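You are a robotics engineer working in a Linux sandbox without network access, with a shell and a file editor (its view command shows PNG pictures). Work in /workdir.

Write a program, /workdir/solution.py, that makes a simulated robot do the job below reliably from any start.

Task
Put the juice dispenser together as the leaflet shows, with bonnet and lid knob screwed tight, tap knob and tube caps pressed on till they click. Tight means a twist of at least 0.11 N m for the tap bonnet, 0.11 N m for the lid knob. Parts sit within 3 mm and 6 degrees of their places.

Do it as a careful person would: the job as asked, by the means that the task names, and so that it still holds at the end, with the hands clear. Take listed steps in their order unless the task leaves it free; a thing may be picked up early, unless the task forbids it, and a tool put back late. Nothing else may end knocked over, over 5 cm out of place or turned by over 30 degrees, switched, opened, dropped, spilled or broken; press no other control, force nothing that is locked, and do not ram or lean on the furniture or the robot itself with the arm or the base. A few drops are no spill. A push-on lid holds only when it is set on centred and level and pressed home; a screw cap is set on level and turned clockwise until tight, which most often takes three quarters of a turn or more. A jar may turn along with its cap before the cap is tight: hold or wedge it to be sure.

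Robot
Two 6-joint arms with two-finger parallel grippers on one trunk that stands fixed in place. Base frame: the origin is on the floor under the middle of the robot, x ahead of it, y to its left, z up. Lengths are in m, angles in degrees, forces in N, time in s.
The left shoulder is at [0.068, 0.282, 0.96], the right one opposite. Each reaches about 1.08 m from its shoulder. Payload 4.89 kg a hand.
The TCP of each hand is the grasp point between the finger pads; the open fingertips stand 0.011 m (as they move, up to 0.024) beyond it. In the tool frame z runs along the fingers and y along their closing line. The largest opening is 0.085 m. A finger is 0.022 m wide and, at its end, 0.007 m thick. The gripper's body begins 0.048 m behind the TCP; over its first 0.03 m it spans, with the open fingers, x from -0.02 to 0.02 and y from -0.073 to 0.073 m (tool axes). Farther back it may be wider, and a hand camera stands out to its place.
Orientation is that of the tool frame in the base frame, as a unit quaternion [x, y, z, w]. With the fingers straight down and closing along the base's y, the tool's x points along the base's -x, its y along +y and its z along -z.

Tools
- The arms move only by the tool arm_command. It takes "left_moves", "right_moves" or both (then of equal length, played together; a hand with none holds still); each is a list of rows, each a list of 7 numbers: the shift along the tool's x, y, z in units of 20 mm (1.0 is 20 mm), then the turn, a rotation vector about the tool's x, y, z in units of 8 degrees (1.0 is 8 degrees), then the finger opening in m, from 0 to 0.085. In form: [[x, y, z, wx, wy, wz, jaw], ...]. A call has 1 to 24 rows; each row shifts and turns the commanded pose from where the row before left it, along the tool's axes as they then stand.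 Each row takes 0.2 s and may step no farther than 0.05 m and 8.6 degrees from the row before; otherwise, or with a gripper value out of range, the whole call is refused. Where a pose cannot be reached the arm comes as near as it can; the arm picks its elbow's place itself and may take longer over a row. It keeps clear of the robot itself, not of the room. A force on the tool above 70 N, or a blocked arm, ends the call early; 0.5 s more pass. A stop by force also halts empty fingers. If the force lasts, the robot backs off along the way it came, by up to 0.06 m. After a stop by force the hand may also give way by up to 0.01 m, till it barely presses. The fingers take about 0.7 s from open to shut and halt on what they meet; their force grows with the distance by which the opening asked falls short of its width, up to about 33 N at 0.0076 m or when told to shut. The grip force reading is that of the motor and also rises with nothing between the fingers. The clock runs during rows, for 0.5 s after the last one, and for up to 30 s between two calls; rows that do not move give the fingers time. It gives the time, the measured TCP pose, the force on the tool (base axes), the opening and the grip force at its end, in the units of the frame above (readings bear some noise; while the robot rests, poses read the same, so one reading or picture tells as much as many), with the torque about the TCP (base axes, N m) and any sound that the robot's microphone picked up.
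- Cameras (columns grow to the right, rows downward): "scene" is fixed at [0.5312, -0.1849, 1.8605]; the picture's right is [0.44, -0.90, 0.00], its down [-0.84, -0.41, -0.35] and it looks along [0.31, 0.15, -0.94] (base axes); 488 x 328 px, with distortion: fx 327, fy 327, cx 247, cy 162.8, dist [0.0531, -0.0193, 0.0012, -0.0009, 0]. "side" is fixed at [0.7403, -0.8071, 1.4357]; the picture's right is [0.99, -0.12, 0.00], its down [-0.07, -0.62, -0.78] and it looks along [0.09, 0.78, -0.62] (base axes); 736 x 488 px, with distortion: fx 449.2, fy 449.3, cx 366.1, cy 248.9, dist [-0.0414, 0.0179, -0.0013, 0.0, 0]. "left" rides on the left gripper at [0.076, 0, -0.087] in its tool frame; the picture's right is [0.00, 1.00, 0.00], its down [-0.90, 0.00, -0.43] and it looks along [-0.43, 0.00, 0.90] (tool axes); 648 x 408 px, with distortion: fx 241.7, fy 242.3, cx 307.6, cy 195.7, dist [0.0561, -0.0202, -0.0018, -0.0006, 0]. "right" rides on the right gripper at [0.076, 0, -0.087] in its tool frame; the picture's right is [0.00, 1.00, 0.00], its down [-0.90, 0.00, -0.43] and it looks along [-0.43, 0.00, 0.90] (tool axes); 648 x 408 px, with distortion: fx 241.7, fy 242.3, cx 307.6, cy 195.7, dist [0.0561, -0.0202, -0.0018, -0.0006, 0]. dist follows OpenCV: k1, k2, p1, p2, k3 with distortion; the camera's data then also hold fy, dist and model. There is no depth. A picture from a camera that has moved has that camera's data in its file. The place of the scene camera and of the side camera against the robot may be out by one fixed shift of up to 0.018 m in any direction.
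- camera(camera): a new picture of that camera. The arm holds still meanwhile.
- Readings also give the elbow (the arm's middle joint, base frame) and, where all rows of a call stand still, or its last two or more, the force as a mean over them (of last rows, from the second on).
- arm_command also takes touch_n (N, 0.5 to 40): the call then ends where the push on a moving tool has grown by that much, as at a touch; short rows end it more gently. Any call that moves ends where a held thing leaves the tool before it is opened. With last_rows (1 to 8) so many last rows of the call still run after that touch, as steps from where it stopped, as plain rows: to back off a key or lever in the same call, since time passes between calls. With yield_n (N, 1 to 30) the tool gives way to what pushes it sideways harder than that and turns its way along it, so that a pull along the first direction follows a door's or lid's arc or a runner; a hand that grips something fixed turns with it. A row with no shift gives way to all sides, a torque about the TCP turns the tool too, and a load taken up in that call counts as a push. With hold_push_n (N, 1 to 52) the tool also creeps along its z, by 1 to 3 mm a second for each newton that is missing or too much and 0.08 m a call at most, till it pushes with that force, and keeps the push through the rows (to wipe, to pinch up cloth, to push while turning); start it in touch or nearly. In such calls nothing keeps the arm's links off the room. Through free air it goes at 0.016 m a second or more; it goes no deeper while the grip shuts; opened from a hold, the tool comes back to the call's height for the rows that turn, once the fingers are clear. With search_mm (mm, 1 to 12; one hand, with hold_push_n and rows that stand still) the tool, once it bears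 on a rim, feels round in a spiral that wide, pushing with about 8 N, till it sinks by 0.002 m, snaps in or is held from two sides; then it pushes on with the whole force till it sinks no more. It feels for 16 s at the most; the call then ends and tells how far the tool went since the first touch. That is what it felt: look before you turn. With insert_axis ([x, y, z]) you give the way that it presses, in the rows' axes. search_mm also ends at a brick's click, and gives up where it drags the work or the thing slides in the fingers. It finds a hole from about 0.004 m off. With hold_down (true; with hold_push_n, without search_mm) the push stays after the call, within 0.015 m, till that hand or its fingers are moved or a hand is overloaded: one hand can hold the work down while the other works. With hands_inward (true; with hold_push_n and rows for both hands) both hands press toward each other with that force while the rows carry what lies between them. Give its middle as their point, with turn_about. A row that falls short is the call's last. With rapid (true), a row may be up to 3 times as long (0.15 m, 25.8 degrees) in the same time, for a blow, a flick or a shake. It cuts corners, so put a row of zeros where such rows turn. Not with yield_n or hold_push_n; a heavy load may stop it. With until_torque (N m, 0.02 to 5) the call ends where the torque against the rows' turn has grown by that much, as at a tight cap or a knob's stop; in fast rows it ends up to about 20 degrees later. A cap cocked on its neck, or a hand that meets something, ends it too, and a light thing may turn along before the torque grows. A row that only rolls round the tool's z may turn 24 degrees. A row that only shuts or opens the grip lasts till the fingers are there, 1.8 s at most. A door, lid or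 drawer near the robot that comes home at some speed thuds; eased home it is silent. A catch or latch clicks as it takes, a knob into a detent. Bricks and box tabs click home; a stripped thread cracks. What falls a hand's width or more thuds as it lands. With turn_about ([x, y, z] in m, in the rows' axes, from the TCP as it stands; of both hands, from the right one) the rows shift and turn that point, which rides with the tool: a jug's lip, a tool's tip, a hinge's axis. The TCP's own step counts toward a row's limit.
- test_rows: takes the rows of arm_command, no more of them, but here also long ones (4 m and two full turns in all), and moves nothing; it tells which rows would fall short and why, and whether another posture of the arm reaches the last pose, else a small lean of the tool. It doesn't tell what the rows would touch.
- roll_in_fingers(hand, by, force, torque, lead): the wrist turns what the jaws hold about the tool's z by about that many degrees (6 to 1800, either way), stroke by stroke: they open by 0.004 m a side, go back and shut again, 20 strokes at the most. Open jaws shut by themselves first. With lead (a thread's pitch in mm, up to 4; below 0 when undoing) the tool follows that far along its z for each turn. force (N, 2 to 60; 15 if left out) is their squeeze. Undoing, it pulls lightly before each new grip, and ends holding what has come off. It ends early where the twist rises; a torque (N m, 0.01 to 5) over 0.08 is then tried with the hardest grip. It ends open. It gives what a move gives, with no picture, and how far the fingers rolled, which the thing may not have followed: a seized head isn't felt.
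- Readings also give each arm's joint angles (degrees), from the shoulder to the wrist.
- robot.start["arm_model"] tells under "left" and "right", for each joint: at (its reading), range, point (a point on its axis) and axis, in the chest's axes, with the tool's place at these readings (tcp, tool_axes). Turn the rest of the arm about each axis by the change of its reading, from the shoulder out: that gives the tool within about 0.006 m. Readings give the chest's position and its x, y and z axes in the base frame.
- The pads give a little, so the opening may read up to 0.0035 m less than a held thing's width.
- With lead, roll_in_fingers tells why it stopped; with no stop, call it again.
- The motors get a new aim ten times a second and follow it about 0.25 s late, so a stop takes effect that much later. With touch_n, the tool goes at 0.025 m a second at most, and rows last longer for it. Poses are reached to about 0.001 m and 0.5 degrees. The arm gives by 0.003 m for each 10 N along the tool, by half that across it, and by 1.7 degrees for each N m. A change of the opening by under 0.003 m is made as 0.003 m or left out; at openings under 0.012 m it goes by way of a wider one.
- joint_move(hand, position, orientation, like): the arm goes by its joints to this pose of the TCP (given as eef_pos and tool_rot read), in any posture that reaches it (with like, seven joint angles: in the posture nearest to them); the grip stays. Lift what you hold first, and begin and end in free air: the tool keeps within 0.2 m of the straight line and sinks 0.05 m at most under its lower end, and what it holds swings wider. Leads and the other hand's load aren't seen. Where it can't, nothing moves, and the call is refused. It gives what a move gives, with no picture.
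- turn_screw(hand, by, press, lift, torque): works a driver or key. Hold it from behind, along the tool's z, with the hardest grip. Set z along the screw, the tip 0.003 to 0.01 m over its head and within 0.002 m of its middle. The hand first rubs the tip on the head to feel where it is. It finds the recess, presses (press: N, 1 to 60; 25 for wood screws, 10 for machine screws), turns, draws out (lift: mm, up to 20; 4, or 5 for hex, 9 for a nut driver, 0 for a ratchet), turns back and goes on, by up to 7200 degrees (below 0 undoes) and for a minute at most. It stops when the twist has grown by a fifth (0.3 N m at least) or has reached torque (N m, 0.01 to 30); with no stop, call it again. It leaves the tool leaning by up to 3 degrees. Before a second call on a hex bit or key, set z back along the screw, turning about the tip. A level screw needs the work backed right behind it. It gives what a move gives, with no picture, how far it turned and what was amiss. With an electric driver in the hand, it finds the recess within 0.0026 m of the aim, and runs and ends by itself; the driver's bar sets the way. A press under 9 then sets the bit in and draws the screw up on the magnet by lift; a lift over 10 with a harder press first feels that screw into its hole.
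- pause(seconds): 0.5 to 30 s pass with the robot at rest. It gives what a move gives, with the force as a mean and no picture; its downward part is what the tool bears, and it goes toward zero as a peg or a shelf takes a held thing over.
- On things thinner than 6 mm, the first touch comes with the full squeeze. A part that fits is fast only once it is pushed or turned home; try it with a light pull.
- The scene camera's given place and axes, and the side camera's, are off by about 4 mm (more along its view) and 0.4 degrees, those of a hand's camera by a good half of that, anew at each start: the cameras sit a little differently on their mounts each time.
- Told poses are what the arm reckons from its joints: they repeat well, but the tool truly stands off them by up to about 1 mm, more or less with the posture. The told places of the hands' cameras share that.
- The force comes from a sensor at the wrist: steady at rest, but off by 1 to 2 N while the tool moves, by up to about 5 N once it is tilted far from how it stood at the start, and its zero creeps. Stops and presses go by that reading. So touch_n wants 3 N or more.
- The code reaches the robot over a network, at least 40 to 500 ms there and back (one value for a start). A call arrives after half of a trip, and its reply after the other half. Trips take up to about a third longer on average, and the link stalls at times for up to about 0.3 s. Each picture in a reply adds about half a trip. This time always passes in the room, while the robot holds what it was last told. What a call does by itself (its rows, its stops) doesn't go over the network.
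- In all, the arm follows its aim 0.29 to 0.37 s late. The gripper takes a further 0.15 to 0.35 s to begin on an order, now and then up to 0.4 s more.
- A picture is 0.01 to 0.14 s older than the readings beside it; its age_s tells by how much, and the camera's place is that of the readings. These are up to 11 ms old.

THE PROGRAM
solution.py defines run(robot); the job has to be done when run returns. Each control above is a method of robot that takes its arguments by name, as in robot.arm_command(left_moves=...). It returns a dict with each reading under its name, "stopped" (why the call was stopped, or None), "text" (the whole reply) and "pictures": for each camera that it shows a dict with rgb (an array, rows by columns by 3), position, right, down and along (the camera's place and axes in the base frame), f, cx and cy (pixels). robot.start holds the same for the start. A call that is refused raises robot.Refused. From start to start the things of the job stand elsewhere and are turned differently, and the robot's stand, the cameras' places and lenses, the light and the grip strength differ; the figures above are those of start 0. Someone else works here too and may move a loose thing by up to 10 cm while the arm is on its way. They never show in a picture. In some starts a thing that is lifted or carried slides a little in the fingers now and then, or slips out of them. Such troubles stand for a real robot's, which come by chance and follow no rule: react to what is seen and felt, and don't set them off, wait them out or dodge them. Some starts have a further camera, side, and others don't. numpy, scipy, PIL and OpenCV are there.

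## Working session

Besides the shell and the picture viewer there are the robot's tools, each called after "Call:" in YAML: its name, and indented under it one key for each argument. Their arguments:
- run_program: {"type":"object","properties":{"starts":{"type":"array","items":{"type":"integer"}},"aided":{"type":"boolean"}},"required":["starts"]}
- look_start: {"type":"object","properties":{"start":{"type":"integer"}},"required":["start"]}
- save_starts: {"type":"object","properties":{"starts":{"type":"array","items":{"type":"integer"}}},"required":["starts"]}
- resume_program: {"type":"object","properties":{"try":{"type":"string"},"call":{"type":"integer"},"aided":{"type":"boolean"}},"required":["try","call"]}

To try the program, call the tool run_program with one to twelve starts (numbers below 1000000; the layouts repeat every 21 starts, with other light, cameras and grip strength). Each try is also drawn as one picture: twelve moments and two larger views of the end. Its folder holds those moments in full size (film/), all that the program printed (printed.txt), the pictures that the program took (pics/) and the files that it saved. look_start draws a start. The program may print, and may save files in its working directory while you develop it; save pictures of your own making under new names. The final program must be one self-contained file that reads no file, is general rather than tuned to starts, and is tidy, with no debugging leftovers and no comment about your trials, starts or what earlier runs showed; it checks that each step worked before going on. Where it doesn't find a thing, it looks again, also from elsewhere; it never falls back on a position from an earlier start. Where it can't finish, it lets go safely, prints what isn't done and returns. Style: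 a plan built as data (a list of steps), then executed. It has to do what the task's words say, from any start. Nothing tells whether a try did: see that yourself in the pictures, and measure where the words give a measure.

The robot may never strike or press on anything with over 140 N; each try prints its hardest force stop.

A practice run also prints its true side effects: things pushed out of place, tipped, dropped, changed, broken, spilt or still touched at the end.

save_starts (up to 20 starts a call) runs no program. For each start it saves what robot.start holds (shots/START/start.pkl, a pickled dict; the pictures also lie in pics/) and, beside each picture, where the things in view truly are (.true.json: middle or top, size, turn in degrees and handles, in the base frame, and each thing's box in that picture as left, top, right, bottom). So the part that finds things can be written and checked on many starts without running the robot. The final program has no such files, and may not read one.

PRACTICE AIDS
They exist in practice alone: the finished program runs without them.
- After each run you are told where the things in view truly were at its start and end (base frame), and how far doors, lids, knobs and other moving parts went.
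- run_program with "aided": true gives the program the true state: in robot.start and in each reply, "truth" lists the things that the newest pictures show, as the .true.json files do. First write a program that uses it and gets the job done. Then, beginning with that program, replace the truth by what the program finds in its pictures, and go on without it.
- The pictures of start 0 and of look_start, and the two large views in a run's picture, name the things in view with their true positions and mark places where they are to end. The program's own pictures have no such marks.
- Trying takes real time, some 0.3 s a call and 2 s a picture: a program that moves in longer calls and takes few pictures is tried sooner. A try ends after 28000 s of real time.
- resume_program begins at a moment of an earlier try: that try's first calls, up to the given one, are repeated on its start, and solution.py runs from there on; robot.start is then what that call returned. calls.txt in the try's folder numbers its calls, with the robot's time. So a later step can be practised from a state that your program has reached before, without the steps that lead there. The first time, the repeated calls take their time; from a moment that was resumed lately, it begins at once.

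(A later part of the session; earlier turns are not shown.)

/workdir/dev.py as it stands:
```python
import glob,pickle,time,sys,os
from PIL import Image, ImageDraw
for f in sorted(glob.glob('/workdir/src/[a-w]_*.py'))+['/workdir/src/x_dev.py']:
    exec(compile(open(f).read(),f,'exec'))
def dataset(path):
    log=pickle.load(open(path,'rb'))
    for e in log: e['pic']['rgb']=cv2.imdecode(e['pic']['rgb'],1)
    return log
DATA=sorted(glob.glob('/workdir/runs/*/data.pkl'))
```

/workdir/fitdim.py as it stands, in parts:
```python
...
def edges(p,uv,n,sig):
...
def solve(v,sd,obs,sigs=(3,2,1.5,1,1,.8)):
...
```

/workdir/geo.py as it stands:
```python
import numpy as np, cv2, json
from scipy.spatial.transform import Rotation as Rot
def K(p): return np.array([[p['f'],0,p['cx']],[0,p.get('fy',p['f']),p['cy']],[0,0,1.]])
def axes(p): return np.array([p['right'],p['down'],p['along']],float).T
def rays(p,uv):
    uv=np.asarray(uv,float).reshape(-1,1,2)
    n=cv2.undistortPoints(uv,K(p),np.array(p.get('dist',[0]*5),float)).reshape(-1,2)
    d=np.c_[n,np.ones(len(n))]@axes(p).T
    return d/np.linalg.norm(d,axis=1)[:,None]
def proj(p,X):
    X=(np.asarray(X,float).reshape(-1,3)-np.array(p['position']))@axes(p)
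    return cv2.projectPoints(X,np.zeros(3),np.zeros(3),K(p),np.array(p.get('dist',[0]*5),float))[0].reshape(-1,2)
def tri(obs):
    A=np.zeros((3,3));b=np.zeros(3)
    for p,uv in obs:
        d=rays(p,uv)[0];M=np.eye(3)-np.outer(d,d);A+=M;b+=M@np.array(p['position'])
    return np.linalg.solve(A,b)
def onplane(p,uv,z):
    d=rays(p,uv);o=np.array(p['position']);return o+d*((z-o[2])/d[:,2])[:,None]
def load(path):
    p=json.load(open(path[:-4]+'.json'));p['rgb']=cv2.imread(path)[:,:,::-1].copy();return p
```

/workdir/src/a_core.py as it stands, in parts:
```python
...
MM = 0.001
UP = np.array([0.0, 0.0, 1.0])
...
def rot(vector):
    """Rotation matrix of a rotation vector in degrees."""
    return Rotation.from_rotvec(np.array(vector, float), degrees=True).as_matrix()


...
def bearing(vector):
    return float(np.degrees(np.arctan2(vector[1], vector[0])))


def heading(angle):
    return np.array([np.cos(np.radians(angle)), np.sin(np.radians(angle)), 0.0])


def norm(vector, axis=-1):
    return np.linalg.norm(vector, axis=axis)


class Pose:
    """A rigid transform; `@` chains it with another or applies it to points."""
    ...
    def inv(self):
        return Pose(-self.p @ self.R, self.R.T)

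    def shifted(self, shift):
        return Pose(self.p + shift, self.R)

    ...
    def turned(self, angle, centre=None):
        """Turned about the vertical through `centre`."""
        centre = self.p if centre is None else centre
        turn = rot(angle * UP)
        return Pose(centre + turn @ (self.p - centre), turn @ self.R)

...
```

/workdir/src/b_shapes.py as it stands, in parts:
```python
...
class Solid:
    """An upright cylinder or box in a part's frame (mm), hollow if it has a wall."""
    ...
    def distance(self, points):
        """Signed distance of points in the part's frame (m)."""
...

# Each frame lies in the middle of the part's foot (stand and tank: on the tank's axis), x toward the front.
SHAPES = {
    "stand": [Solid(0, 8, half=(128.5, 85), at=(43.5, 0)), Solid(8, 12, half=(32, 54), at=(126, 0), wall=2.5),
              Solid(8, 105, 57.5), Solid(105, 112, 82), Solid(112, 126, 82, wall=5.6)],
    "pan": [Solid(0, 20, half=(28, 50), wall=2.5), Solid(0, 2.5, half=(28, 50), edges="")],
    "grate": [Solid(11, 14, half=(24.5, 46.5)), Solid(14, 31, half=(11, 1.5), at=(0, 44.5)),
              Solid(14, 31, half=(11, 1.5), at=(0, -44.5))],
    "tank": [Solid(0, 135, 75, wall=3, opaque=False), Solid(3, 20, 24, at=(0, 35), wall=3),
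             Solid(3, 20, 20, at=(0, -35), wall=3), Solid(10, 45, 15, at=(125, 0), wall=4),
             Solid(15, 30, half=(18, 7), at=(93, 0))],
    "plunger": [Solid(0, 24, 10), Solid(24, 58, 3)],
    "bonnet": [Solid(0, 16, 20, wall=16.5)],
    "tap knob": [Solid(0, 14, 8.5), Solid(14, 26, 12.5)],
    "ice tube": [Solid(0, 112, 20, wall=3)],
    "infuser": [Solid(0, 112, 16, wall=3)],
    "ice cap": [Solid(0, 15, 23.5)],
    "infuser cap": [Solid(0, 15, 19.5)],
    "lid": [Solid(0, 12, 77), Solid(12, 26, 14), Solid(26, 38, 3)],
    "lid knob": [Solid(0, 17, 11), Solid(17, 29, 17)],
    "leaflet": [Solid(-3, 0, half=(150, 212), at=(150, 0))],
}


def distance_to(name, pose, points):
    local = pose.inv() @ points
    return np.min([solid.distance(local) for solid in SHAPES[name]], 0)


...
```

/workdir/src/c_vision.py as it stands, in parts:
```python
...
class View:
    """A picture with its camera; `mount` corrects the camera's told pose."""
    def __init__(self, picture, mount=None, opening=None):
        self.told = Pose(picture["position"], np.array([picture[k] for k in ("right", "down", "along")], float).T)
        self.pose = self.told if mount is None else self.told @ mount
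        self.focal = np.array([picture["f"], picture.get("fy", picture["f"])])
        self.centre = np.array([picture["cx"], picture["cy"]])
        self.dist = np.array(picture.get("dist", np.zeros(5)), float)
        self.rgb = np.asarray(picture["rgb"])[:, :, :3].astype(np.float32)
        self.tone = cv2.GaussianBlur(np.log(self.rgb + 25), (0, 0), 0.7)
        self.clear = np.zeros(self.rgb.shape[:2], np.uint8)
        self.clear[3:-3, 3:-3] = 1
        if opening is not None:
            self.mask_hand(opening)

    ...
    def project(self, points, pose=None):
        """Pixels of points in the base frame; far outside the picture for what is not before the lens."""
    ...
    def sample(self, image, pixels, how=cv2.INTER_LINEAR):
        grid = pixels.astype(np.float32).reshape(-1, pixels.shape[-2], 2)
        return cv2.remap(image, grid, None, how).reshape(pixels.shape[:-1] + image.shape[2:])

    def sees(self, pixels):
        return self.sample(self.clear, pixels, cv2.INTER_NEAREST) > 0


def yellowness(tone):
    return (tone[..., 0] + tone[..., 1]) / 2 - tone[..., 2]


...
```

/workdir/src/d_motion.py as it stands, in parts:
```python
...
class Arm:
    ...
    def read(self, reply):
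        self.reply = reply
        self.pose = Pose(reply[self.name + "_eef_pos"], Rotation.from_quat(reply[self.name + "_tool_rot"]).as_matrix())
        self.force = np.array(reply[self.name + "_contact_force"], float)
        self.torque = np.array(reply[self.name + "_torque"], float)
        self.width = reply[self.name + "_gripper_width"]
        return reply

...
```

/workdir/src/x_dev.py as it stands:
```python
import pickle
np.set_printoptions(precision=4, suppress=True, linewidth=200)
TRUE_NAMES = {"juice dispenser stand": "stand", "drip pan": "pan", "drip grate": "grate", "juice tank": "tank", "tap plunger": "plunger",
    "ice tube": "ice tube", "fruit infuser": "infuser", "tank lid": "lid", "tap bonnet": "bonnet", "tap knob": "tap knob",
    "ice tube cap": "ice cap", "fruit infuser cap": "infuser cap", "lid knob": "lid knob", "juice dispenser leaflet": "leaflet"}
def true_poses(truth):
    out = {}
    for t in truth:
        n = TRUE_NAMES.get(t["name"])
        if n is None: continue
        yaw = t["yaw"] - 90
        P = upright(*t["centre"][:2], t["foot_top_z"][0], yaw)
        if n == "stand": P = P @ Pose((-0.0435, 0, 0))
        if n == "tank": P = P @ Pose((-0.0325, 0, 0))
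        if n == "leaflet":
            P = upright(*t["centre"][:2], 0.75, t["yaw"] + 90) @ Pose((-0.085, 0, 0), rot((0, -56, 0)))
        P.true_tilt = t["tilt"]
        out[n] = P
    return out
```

```bash
cd /workdir && cat > fh.py <<'E'
from dev import *
med=pickle.load(open('v/med.pkl','rb'))
RC=rot((0,-25.52,0))@rot((0,0,90))
TOLD={'left':Pose(np.array([76.14,-0.08,-87.95])*MM,RC),'right':Pose(np.array([74.55,0.16,-86.35])*MM,RC)}
def mount(x): return Pose(x[:3]*MM,rot(x[3:]))
SD=np.array([2.3]*3+[.25]*3)
V=View(next(iter(med.values())))
def pr(pose,X): return V.project(X*MM,pose)
# reference picture: start 0, right hand
pts=np.array([[11,-42.6,-26.5],[-11,-42.6,-26.5],[11,42.6,-26.5],[-11,42.6,-26.5],[9.5,-42.6,10.7],[9.5,42.6,10.7]])
uv=np.array([[169.5,295.7],[183.7,340],[434.2,295.5],[425.8,339.3],[212.2,234.8],[395.5,234.5]])
r=least_squares(lambda x:np.r_[(pr(TOLD['right']@mount(x),pts)-uv).ravel(),x/SD*.5],np.zeros(6));print(r.x,r.fun)
ref=TOLD['right']@mount(r.x)
def back(u,axis,val):
    n=cv2.undistortPoints(np.array([[u]],float),np.array([[V.focal[0],0,V.centre[0]],[0,V.focal[1],V.centre[1]],[0,0,1]]),V.dist)[0,0]
    d=ref.R@np.r_[n,1];o=ref.p/MM;return o+d*(val-o[axis])/d[axis]
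segs=[((216,274),(187,334),0,-11),((213.3,240),(217,259),1,-42.6),((198,234.7),(210,234.7),0,10),((158,273.5),(139,297),0,6.5),((80,325.5),(103,319),0,7.5),((9,350.3),(21,338),0,13.5),((171,350),(184.5,395),0,19.5),((240,372),(265,371.3),0,30),((271,372),(296,379.7),0,30)]
O=np.array([np.r_[back(a,k,v),back(b,k,v)] for a,b,k,v in segs]);O[:,[1,4]]*=-1
def outline(O):
    t=np.linspace(0,1,8)[:,None,None];X=(O[:,:3]+t*(O[:,3:]-O[:,:3])).transpose(1,0,2).reshape(-1,3);T=np.repeat(O[:,3:]-O[:,:3],8,0)
    return np.vstack([X,X*[1,-1,1]]),np.vstack([T,T*[1,-1,1]])
def normals(pose,X,T):
    u=pr(pose,X);t=pr(pose,X+1e-3*T)-u;t/=norm(t)[:,None];return u,np.c_[-t[:,1],t[:,0]]
import fitdim
X,T=outline(O);ms={};grid=np.array(list(product(np.arange(-7,7.1,.7),repeat=3)))
for k,p in med.items():
    v=View(p);g=cv2.GaussianBlur(v.tone.mean(2),(0,0),1.0);gx,gy=cv2.Sobel(g,5,1,0),cv2.Sobel(g,5,0,1)
    u,n=normals(TOLD[k[1]],X,T);U=v.project(X*MM-(grid*MM@RC.T)[:,None],TOLD[k[1]])
    s=np.sqrt(np.abs(v.sample(gx,U)*n[:,0]+v.sample(gy,U)*n[:,1])).mean(1);ms[k]=np.r_[grid[s.argmax()],0,0,0]
keys=list(med);O0=O.copy()
for sig in(2,1.2,1,1):
    X,T=outline(O);E=[]
    for k in keys:
        u,n=normals(TOLD[k[1]]@mount(ms[k]),X,T);E.append((n,)+fitdim.edges(med[k],u,n,sig))
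    def res(x):
        O=x[:O0.size].reshape(O0.shape);X,T=outline(O);out=[(O-O0).ravel()/4*.3,(O[0,[0,3]]+11)*3,(O[0,[1,4]]-42.6)*3,(O[1,[1,4]]-42.6)*3]
        for k,m,(n,e,w) in zip(keys,x[O0.size:].reshape(-1,6),E): out+=[((pr(TOLD[k[1]]@mount(m),X)-e)*n).sum(1)*w,m/SD*.3]
        return np.concatenate(out)
    r=least_squares(res,np.r_[O.ravel(),np.ravel([ms[k] for k in keys])],loss='soft_l1',f_scale=.3,max_nfev=8)
    O=r.x[:O0.size].reshape(O0.shape);M=r.x[O0.size:].reshape(-1,6);ms=dict(zip(keys,M));print(np.median(abs(r.fun)))
print(O.round(2));print(M.mean(0),M.std(0))
X,T=outline(O);R=np.array([((pr(TOLD[k[1]]@mount(ms[k]),X)-e)*n).sum(1) for k,(n,e,w) in zip(keys,E)]).reshape(len(keys),2,-1,8)
print(R.mean(3).std(0).round(2));print(R.mean((0,3)).round(2))
pickle.dump((O,ms),open('v/hand.pkl','wb'))
E
time python3 fh.py
```

```text
[ 1.6654  0.3277  2.1237  0.4762 -0.1316  0.1882] [ 0.2903  0.0259  0.4198  1.3793  1.4186 -0.671  -3.0246  1.309   0.5394 -1.129   0.4098 -1.4312  0.362   0.0712  0.4617  0.9523 -0.2631  0.3764]
0.2577216118765372
0.19263432388979584
0.18900912561710084
0.13017426960425738
[[-10.95  42.72   6.57 -10.97  42.64 -24.25]
 [  6.82  42.46   9.85  -4.2   42.47   9.87]
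 [  9.87  48.49   8.26  10.12  43.1    7.61]
 [  7.83  54.93 -11.13   8.51  54.43 -22.19]
 [ 10.05  65.38 -37.05   9.62  60.33 -34.74]
 [ 13.16  71.66 -45.75  13.37  71.84 -42.65]
 [ 17.64  29.33 -49.82  18.37  22.47 -57.92]
 [ 13.87   8.95 -51.36  13.72   5.4  -51.3 ]
 [ 13.48   2.76 -52.35  13.4   -1.99 -53.53]]
[-0.2955  0.1164 -0.4539 -0.0278  0.0599 -0.0143] [0.9931 0.875  2.8779 0.1726 0.1343 0.1455]
[[0.3  0.2  0.12 0.17 0.09 0.14 0.21 0.13 0.13]
 [0.27 0.18 0.21 0.14 0.08 0.1  0.61 0.11 0.16]]
[[-0.06 -0.05  0.03 -0.04  0.05 -0.1   0.05  0.07 -0.02]
 [-0.07 -0.06  0.02 -0.03  0.04 -0.1   0.02  0.01 -0.  ]]
real	0m11.377s
user	0m14.712s
sys	0m0.482s
```

```bash
cd /workdir && python3 - <<'E'
s=open('src/b_shapes.py').read()
s=s.replace('''

# Each frame lies''','''
    def rim(self, z, inset=0.0):
        """Points with tangents along a level outline."""
        if self.r:
            count = int(np.clip(self.r * 1.2, 12, 72)) // 4 * 4
            a = (np.arange(count) + 0.5) * 2 * np.pi / count
            out = np.c_[np.cos(a), np.sin(a)]
            flat, tangent = (self.r - inset) * out, out[:, ::-1] * (-1, 1)
        else:
            corners = np.array([(1, 1), (-1, 1), (-1, -1), (1, -1)]) * np.subtract(self.half, inset)
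            sides = [(a, b, int(np.clip(length / 3, 0, 20))) for a, b, length in
                     zip(corners, np.roll(corners, -1, 0), 2 * self.half)]
            flat = np.vstack([np.linspace(a, b, n + 2)[1:-1] for a, b, n in sides])
            tangent = np.vstack([np.tile((b - a) / norm(b - a), (n, 1)) for a, b, n in sides])
        return np.c_[flat + self.at, np.full(len(flat), z), tangent, np.zeros(len(flat))]

    def flanks(self, eye):
        """Points with tangents along the upright outlines that an eye (mm) sees."""
        if self.r:
            to_eye = eye[:2] - self.at
            spread = np.degrees(np.arccos(min(1.0, self.r / norm(to_eye))))
            feet = [self.r * heading(bearing(to_eye) + sign * spread)[:2] for sign in (-1, 1)]
        else:
            feet = np.array(list(product((-1, 1), repeat=2))) * self.half
        heights = np.linspace(self.z0, self.z1, 2 + int(np.clip((self.z1 - self.z0) / 4, 2, 10)))[1:-1]
        return np.array([[*(foot + self.at), z, *UP] for foot in feet for z in heights])

    def outline(self, eye):
        makers = {"top": lambda: self.rim(self.z1), "foot": lambda: self.rim(self.z0),
                  "bore": lambda: self.rim(self.z1, self.wall), "side": lambda: self.flanks(eye / MM)}
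        return np.vstack([np.zeros((0, 6))] + [makers[edge]() for edge in self.edges.split()])


# Each frame lies''')
a=s.index('SHAPES = {');b=s.index('def distance_to')
s=s[:a]+'''SHAPES = {
    "stand": [Solid(0, 8, half=(128.5, 85), at=(43.5, 0), edges="top foot"),
              Solid(8, 11, half=(32, 54), at=(126, 0), wall=2.5, edges="top bore"),
              Solid(8, 105, 57.5, edges="side"), Solid(105, 112, 82, edges=""),
              Solid(112, 126, 82, wall=5.6, edges="top bore")],
    "pan": [Solid(0, 20, half=(28, 50), wall=2.5, edges="top bore foot side"), Solid(0, 2.5, half=(28, 50), edges="")],
    "grate": [Solid(11, 14, half=(24.5, 46.5), edges="top"), Solid(14, 31, half=(11, 1.2), at=(0, 44.5), edges="top side"),
              Solid(14, 31, half=(11, 1.2), at=(0, -44.5), edges="top side")],
    "tank": [Solid(0, 135, 75, wall=3, edges="top bore foot", opaque=False),
             Solid(3, 20, 24, at=(0, -35), wall=3, edges="top bore"), Solid(3, 20, 20, at=(0, 35), wall=3, edges="top bore"),
             Solid(10, 45, 15, at=(125, 0), wall=4, edges="top bore foot side"),
             Solid(15, 30, half=(18, 7), at=(93, 0), edges="")],
    "plunger": [Solid(0, 24, 10), Solid(24, 58, 3, edges="top side")],
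    "bonnet": [Solid(0, 16, 20, wall=16.5, edges="top bore foot side")],
    "tap knob": [Solid(0, 14, 8.5, edges="foot side"), Solid(14, 26, 12.5)],
    "ice tube": [Solid(0, 112, 20, wall=3, edges="top bore side")],
    "infuser": [Solid(0, 112, 16, wall=3, edges="top bore foot side")],
    "ice cap": [Solid(0, 15, 23.5)],
    "infuser cap": [Solid(0, 15, 19.5)],
    "lid": [Solid(0, 12, 77, edges="top"), Solid(12, 26, 14), Solid(26, 38, 3, edges="top side")],
    "lid knob": [Solid(0, 17, 11, edges="foot side"), Solid(17, 29, 17)],
    "leaflet": [Solid(-3, 0, half=(150, 212), at=(150, 0), edges="top")],
}


'''+s[b:]
open('src/b_shapes.py','w').write(s)
s=open('src/c_vision.py').read()
s=s.replace('''        self.rgb = np.asarray(picture["rgb"])[:, :, :3].astype(np.float32)
        self.tone = cv2.GaussianBlur(np.log(self.rgb + 25), (0, 0), 0.7)
''','''        self.rgb = cv2.GaussianBlur(np.asarray(picture["rgb"], np.float32)[:, :, :3], (0, 0), 0.6)
        self.tone = np.log(self.rgb + 25)
''')
s=s.replace('''

def yellowness''','''
    def trace(self, outline, pose=None):
        """Pixels and unit normals of outline points (x, y, z and a tangent)."""
        pixels = self.project(outline[:, :3], pose)
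        along = self.project(outline[:, :3] + 1e-4 * outline[:, 3:], pose) - pixels
        return pixels, along[:, ::-1] * (-1, 1) / np.maximum(norm(along), 1e-9)[:, None]

    def edges(self, pixels, normals, spread):
        """For each pixel: how far along its normal the likeliest edge lies, and how clear that edge is (0 to 1)."""
        steps = np.arange(-3 * spread - 1, 3 * spread + 1.01, 0.25)
        across = pixels[:, None] + steps[:, None] * normals[:, None]
        along = normals[:, None, ::-1] * (-1, 1)
        colours = np.mean([self.sample(self.rgb, across + k * along, cv2.INTER_CUBIC) for k in (-1.2, 0, 1.2)], 0)
        slope = norm(colours[:, 4:] - colours[:, :-4]) / (colours.mean((1, 2)) + 25)[:, None]
        before, here, after, steps = slope[:, :-2], slope[:, 1:-1], slope[:, 2:], steps[3:-3]
        merit = (here >= before) * (here > after) * np.sqrt(here) * np.exp(-0.5 * (steps / spread) ** 2)
        best = np.arange(len(pixels)), merit.argmax(1)
        before, here, after = before[best], here[best], after[best]
        offset = steps[best[1]] + np.clip(0.125 * (before - after) / np.minimum(before - 2 * here + after, -1e-9), -1, 1)
        return offset, (merit[best] > 0) * here ** 2 / (here ** 2 + 0.07 ** 2)


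def placed(pose, outline):
    return np.c_[pose @ outline[:, :3], outline[:, 3:] @ pose.R.T]


def whole_outline(name, pose, view):
    outline = np.vstack([solid.outline(pose.inv() @ view.pose.p) for solid in SHAPES[name]])
    return outline * (MM, MM, MM, 1, 1, 1)


def in_sight(points, view, things):
    """Which points the view shows, with the things ({name: pose}) that may hide them."""
    clear = view.sees(view.project(points))
    way = view.pose.p - points
    way /= norm(way)[:, None]
    rays = points[:, None] + way[:, None] * (np.r_[1:30:1.5, 30:200:4] * MM)[:, None]
    for name, pose in things.items():
        if name != "leaflet" and norm(rays[:, ::8] - pose.p).min() < 0.2:
            local = pose.inv() @ rays
            for solid in SHAPES[name]:
                if solid.opaque:
                    clear &= solid.distance(local).min(1) > -0.3 * MM
    return clear


def seen_outline(name, pose, view, others):
    outline = whole_outline(name, pose, view)
    return outline[in_sight(pose @ outline[:, :3], view, {**others, name: pose})]


def yellowness''')
open('src/c_vision.py','w').write(s)
E
cat >> dev.py <<'E'
def overlay(items,out,cols=6,size=264,gamma=.75,pad=8):
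    """items: (view, pixels, label)"""
    M=Image.new('RGB',(cols*size,size*((len(items)+cols-1)//cols)))
    for k,(v,uv,label) in enumerate(items):
        lo=np.maximum(uv.min(0),0);hi=np.minimum(uv.max(0),v.rgb.shape[1::-1]);c=(lo+hi)/2;r=(hi-lo).max()/2+pad
        s=size/2/r;A=np.array([[-s,0,size/2+s*c[0]],[0,-s,size/2+s*c[1]]])
        im=cv2.warpAffine((255*(np.clip(v.rgb,0,255)/255)**gamma).astype(np.uint8),A,(size,size),flags=cv2.INTER_CUBIC)
        for u in uv@A[:,:2].T+A[:,2]: cv2.circle(im,(int(u[0]*8),int(u[1]*8)),5,(255,0,255),-1,cv2.LINE_AA,3)
        cv2.putText(im,label,(3,12),0,.4,(0,0,255));M.paste(Image.fromarray(im),((k%cols)*size,(k//cols)*size))
    M.save(out)
E
python3 - <<'E'
from dev import *
O,ms=pickle.load(open('v/hand.pkl','rb'))
it=[]
for f in DATA[1:4]:
    for e in dataset(f):
        if e['tag']=='tank':
            m=ms[f,e['cam']];v=View(e['pic'],Pose(m[:3]*MM,rot(m[3:])),e['width']);T=true_poses(e['truth'])
            it.append((v,v.project(T['tank']@seen_outline('tank',T['tank'],v,{})[:,:3]),f[-16:-9]))
overlay(it[:8],'v/a.png',4,400)
E
```

```text
(no output)
```

View /workdir/v/a.png

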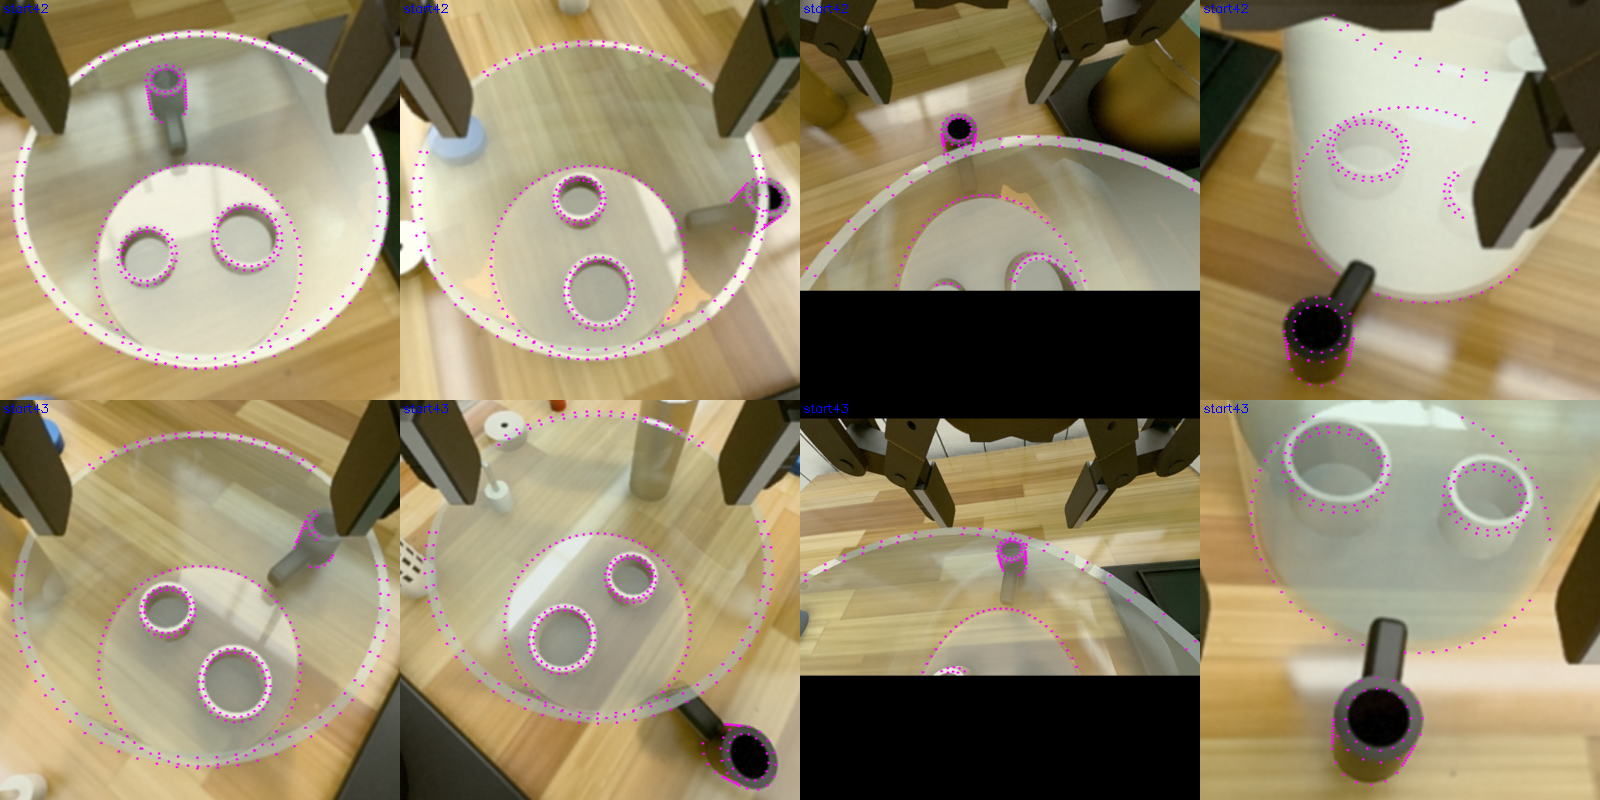

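```bash
cd /workdir && sed -i 's/Solid(3, 20, 24, at=(0, -35), wall=3,/Solid(3, 26, 25, at=(0, -35), wall=3.5,/; s/Solid(3, 20, 20, at=(0, 35), wall=3,/Solid(3, 26, 21, at=(0, 35), wall=3.5,/' src/b_shapes.py && cat > bundle.py <<'E'
from dev import *
import copy
O,ms=pickle.load(open('v/hand.pkl','rb'))
def getd(s,a): return getattr(s,a[0]) if len(a)==1 else getattr(s,a[0])[a[1]]
def setd(s,a,x):
    if len(a)==1: setattr(s,a[0],x)
    else: t=list(getattr(s,a[0]));t[a[1]]=x;setattr(s,a[0],tuple(t))
dims={}
for n,S in SHAPES.items():
    dims[n]=[]
    if n=='leaflet': continue
    for i,s in enumerate(S):
        if not s.edges: continue
        L=[('r',)] if s.r else [('half',0),('half',1)]
        if 'top' in s.edges: L+=[('z1',)]
        if 'foot' in s.edges: L+=[('z0',)]
        if 'bore' in s.edges: L+=[('wall',)]
        if n=='stand' and i<2 or n=='tank' and i==3: L+=[('at',0)]
        if n=='tank' and i in(1,2): L+=[('at',0),('at',1)]
        if n=='grate' and i: L+=[('at',1)]
        dims[n]+=[(i,a) for a in L]
idx={};x0=[];sd=[]
def par(k,v,s):
    if k not in idx: idx[k]=np.arange(len(x0),len(x0)+len(v));x0.extend(v);sd.extend(s)
    return idx[k]
obs=[]
for n in dims:
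    if dims[n]: par(n,[getd(SHAPES[n][i],a) for i,a in dims[n]],[1.0]*len(dims[n]))
for f in DATA:
    for e in dataset(f):
        if e['cam']=='scene' or e['tag']=='survey': continue
        T=true_poses(e['truth']);v=View(e['pic'],None,e['width']);v.tone=None;v.rgb=v.rgb.astype(np.float16)
        for n,P in T.items():
            if n=='leaflet' or norm(P.p-v.told.p)>(0.36 if n in('tank','stand','lid') else 0.25): continue
            if not v.sees(v.project(P.p[None]+0.01*UP))[0] and n!=e['tag']: continue
            i=par((f,e['cam']),list(ms[f,e['cam']][:3])+[0,0,0],[2]*3+[.2]*3)
            j=par((f,e['cam'],n,tuple(P.p.round(2))),[0,0,0,0],[.7,.7,.5,.4])
            obs.append(dict(v=v,n=n,P=P,i=i,j=j,T=T,f=f))
x0=np.array(x0,float);sd=np.array(sd);x=x0.copy();print(len(obs),len(x))
def state(o,x):
    for (i,a),val in zip(dims[o['n']],x[idx[o['n']]]): setd(SHAPES[o['n']][i],a,val)
    m=x[o['i']];d=x[o['j']];return o['v'].told@Pose(m[:3]*MM,rot(m[3:])),o['P'].turned(d[3]).shifted(d[:3]*MM)
for it,sig in enumerate((1.5,1.2,1,.8,.8,.7)):
    H=np.diag(1/sd**2);g=(x0-x)/sd**2;rs=[];items=[]
    for o in obs:
        v=copy.copy(o['v']);v.rgb=v.rgb.astype(np.float32);n=o['n'];v.pose,P=state(o,x)
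        W=whole_outline(n,P,v);vis=in_sight(P@W[:,:3],v,{**o['T'],n:P})
        if vis.sum()<20: continue
        u,nr=v.trace(placed(P,W[vis]));off,w=v.edges(u,nr,sig);cols=np.r_[o['i'],o['j'],idx[n]];J=[]
        for k,c in enumerate(cols):
            y=x.copy();y[c]+=1e-4;C,Q=state(o,y);W2=W if k<10 else whole_outline(n,P,v)
            J.append(((v.project(Q@W2[vis,:3],C)-u)*nr).sum(1)/1e-4 if len(W2)==len(W) else 0*off)
        J=np.array(J).T;w=w/(1+(off/(sig*.6))**2)/1.0**2
        H[np.ix_(cols,cols)]+=J.T@(J*w[:,None]);g[cols]+=J.T@(w*off);rs.append(off);o['u']=u;o['off']=off
    x+=np.linalg.solve(H,g);print(it,np.median(abs(np.concatenate(rs))))
for n in dims:
    if dims[n]: print(n,' '.join('%d%s=%.1f'%(i,''.join(map(str,a)),val) for (i,a),val in zip(dims[n],x[idx[n]])))
M={k:x[i] for k,i in idx.items() if isinstance(k,tuple) and len(k)==2};A=np.array(list(M.values()));B=np.array([ms[k] for k in M])
print(A.mean(0),A.std(0));print((A-B).mean(0),(A-B).std(0));print(np.sqrt(np.diag(np.linalg.inv(H)))[idx[list(M)[0]]])
for n in dims:
    D=np.array([x[i] for k,i in idx.items() if isinstance(k,tuple) and len(k)==4 and k[2]==n])
    if len(D): print(n,D.mean(0).round(2),D.std(0).round(2))
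pickle.dump(M,open('v/mounts.pkl','wb'))
it=[]
for n in list(dims)[:-1]:
    L=[o for o in obs if o['n']==n and 'u' in o];L.sort(key=lambda o:norm(o['P'].p-o['v'].told.p))
    for o in (L[1],L[6]): o['v'].rgb=o['v'].rgb.astype(np.float32);it.append((o['v'],o['u'],n))
overlay(it[2:],'v/a.png')
E
time python3 bundle.py
```

```text
608 884
0 0.8461617082357407
1 0.6064795301295813
2 0.4751575496047735
3 0.4014538866467774
4 0.34024625234305894
5 0.30673869177699054
stand 0half0=128.2 0half1=84.7 0z1=9.7 0z0=-0.2 0at0=43.5 1half0=31.7 1half1=53.5 1z1=11.0 1wall=2.0 1at0=126.1 2r=57.8 4r=81.0 4z1=126.1 4wall=5.4
pan 0half0=27.8 0half1=49.8 0z1=19.9 0z0=0.5 0wall=2.8
grate 0half0=24.3 0half1=46.2 0z1=15.1 1half0=10.7 1half1=1.1 1z1=31.1 1at1=44.5 2half0=10.8 2half1=1.2 2z1=30.8 2at1=-44.8
tank 0r=74.9 0z1=135.1 0z0=-0.0 0wall=3.7 1r=23.6 1z1=26.0 1wall=3.3 1at0=-0.0 1at1=-34.0 2r=19.7 2z1=26.0 2wall=3.3 2at0=-0.0 2at1=36.0 3r=14.8 3z1=45.9 3z0=11.7 3wall=4.5 3at0=124.9
plunger 0r=10.0 0z1=24.1 0z0=1.1 1r=2.9 1z1=57.1
bonnet 0r=20.0 0z1=16.2 0z0=-0.1 0wall=16.6
tap knob 0r=8.8 0z0=0.1 1r=12.0 1z1=24.9 1z0=14.7
ice tube 0r=19.9 0z1=112.2 0wall=3.2
infuser 0r=15.9 0z1=112.1 0z0=1.2 0wall=3.2
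ice cap 0r=23.3 0z1=14.5 0z0=-0.3
infuser cap 0r=19.3 0z1=14.6 0z0=-0.4
lid 0r=76.6 0z1=11.7 1r=13.8 1z1=25.9 1z0=12.4 2r=2.9 2z1=37.4
lid knob 0r=10.9 0z0=0.1 1r=16.7 1z1=27.1 1z0=16.8
[-0.0536 -0.2919 -0.4049 -0.0782 -0.0028  0.0236] [1.0991 0.9062 3.0037 0.1037 0.1037 0.1136]
[ 0.2419 -0.4083  0.049  -0.0504 -0.0627  0.0379] [0.2703 0.2564 0.275  0.1338 0.0973 0.0792]
[0.066  0.0936 0.1192 0.0208 0.0184 0.0139]
stand [-0.   -0.21  0.02 -0.05] [0.34 0.55 0.2  0.16]
pan [ 0.01  0.09  0.01 -0.1 ] [0.44 0.62 0.14 0.27]
grate [-0.03  0.18  0.02  0.01] [0.24 0.29 0.55 0.29]
tank [ 0.1  -0.17  0.04 -0.14] [0.44 0.44 0.17 0.17]
plunger [0.09 0.02 0.01 0.  ] [0.45 0.46 0.2  0.  ]
bonnet [ 0.2  -0.13  0.    0.  ] [0.34 0.6  0.1  0.  ]
tap knob [ 0.06 -0.2  -0.01 -0.  ] [0.37 0.55 0.13 0.  ]
ice tube [-0.03 -0.08  0.    0.  ] [0.2  0.33 0.09 0.  ]
infuser [ 0.04 -0.17  0.04  0.  ] [0.3  0.33 0.06 0.  ]
ice cap [ 0.28 -0.23 -0.02 -0.  ] [0.36 0.6  0.16 0.  ]
infuser cap [ 0.25 -0.18 -0.02  0.  ] [0.4  0.38 0.19 0.  ]
lid [-0.04  0.   -0.01  0.  ] [0.4  0.45 0.17 0.  ]
lid knob [-0.05  0.   -0.04  0.  ] [0.25 0.39 0.19 0.  ]
real	1m47.443s
user	1m46.608s
sys	0m1.120s
```

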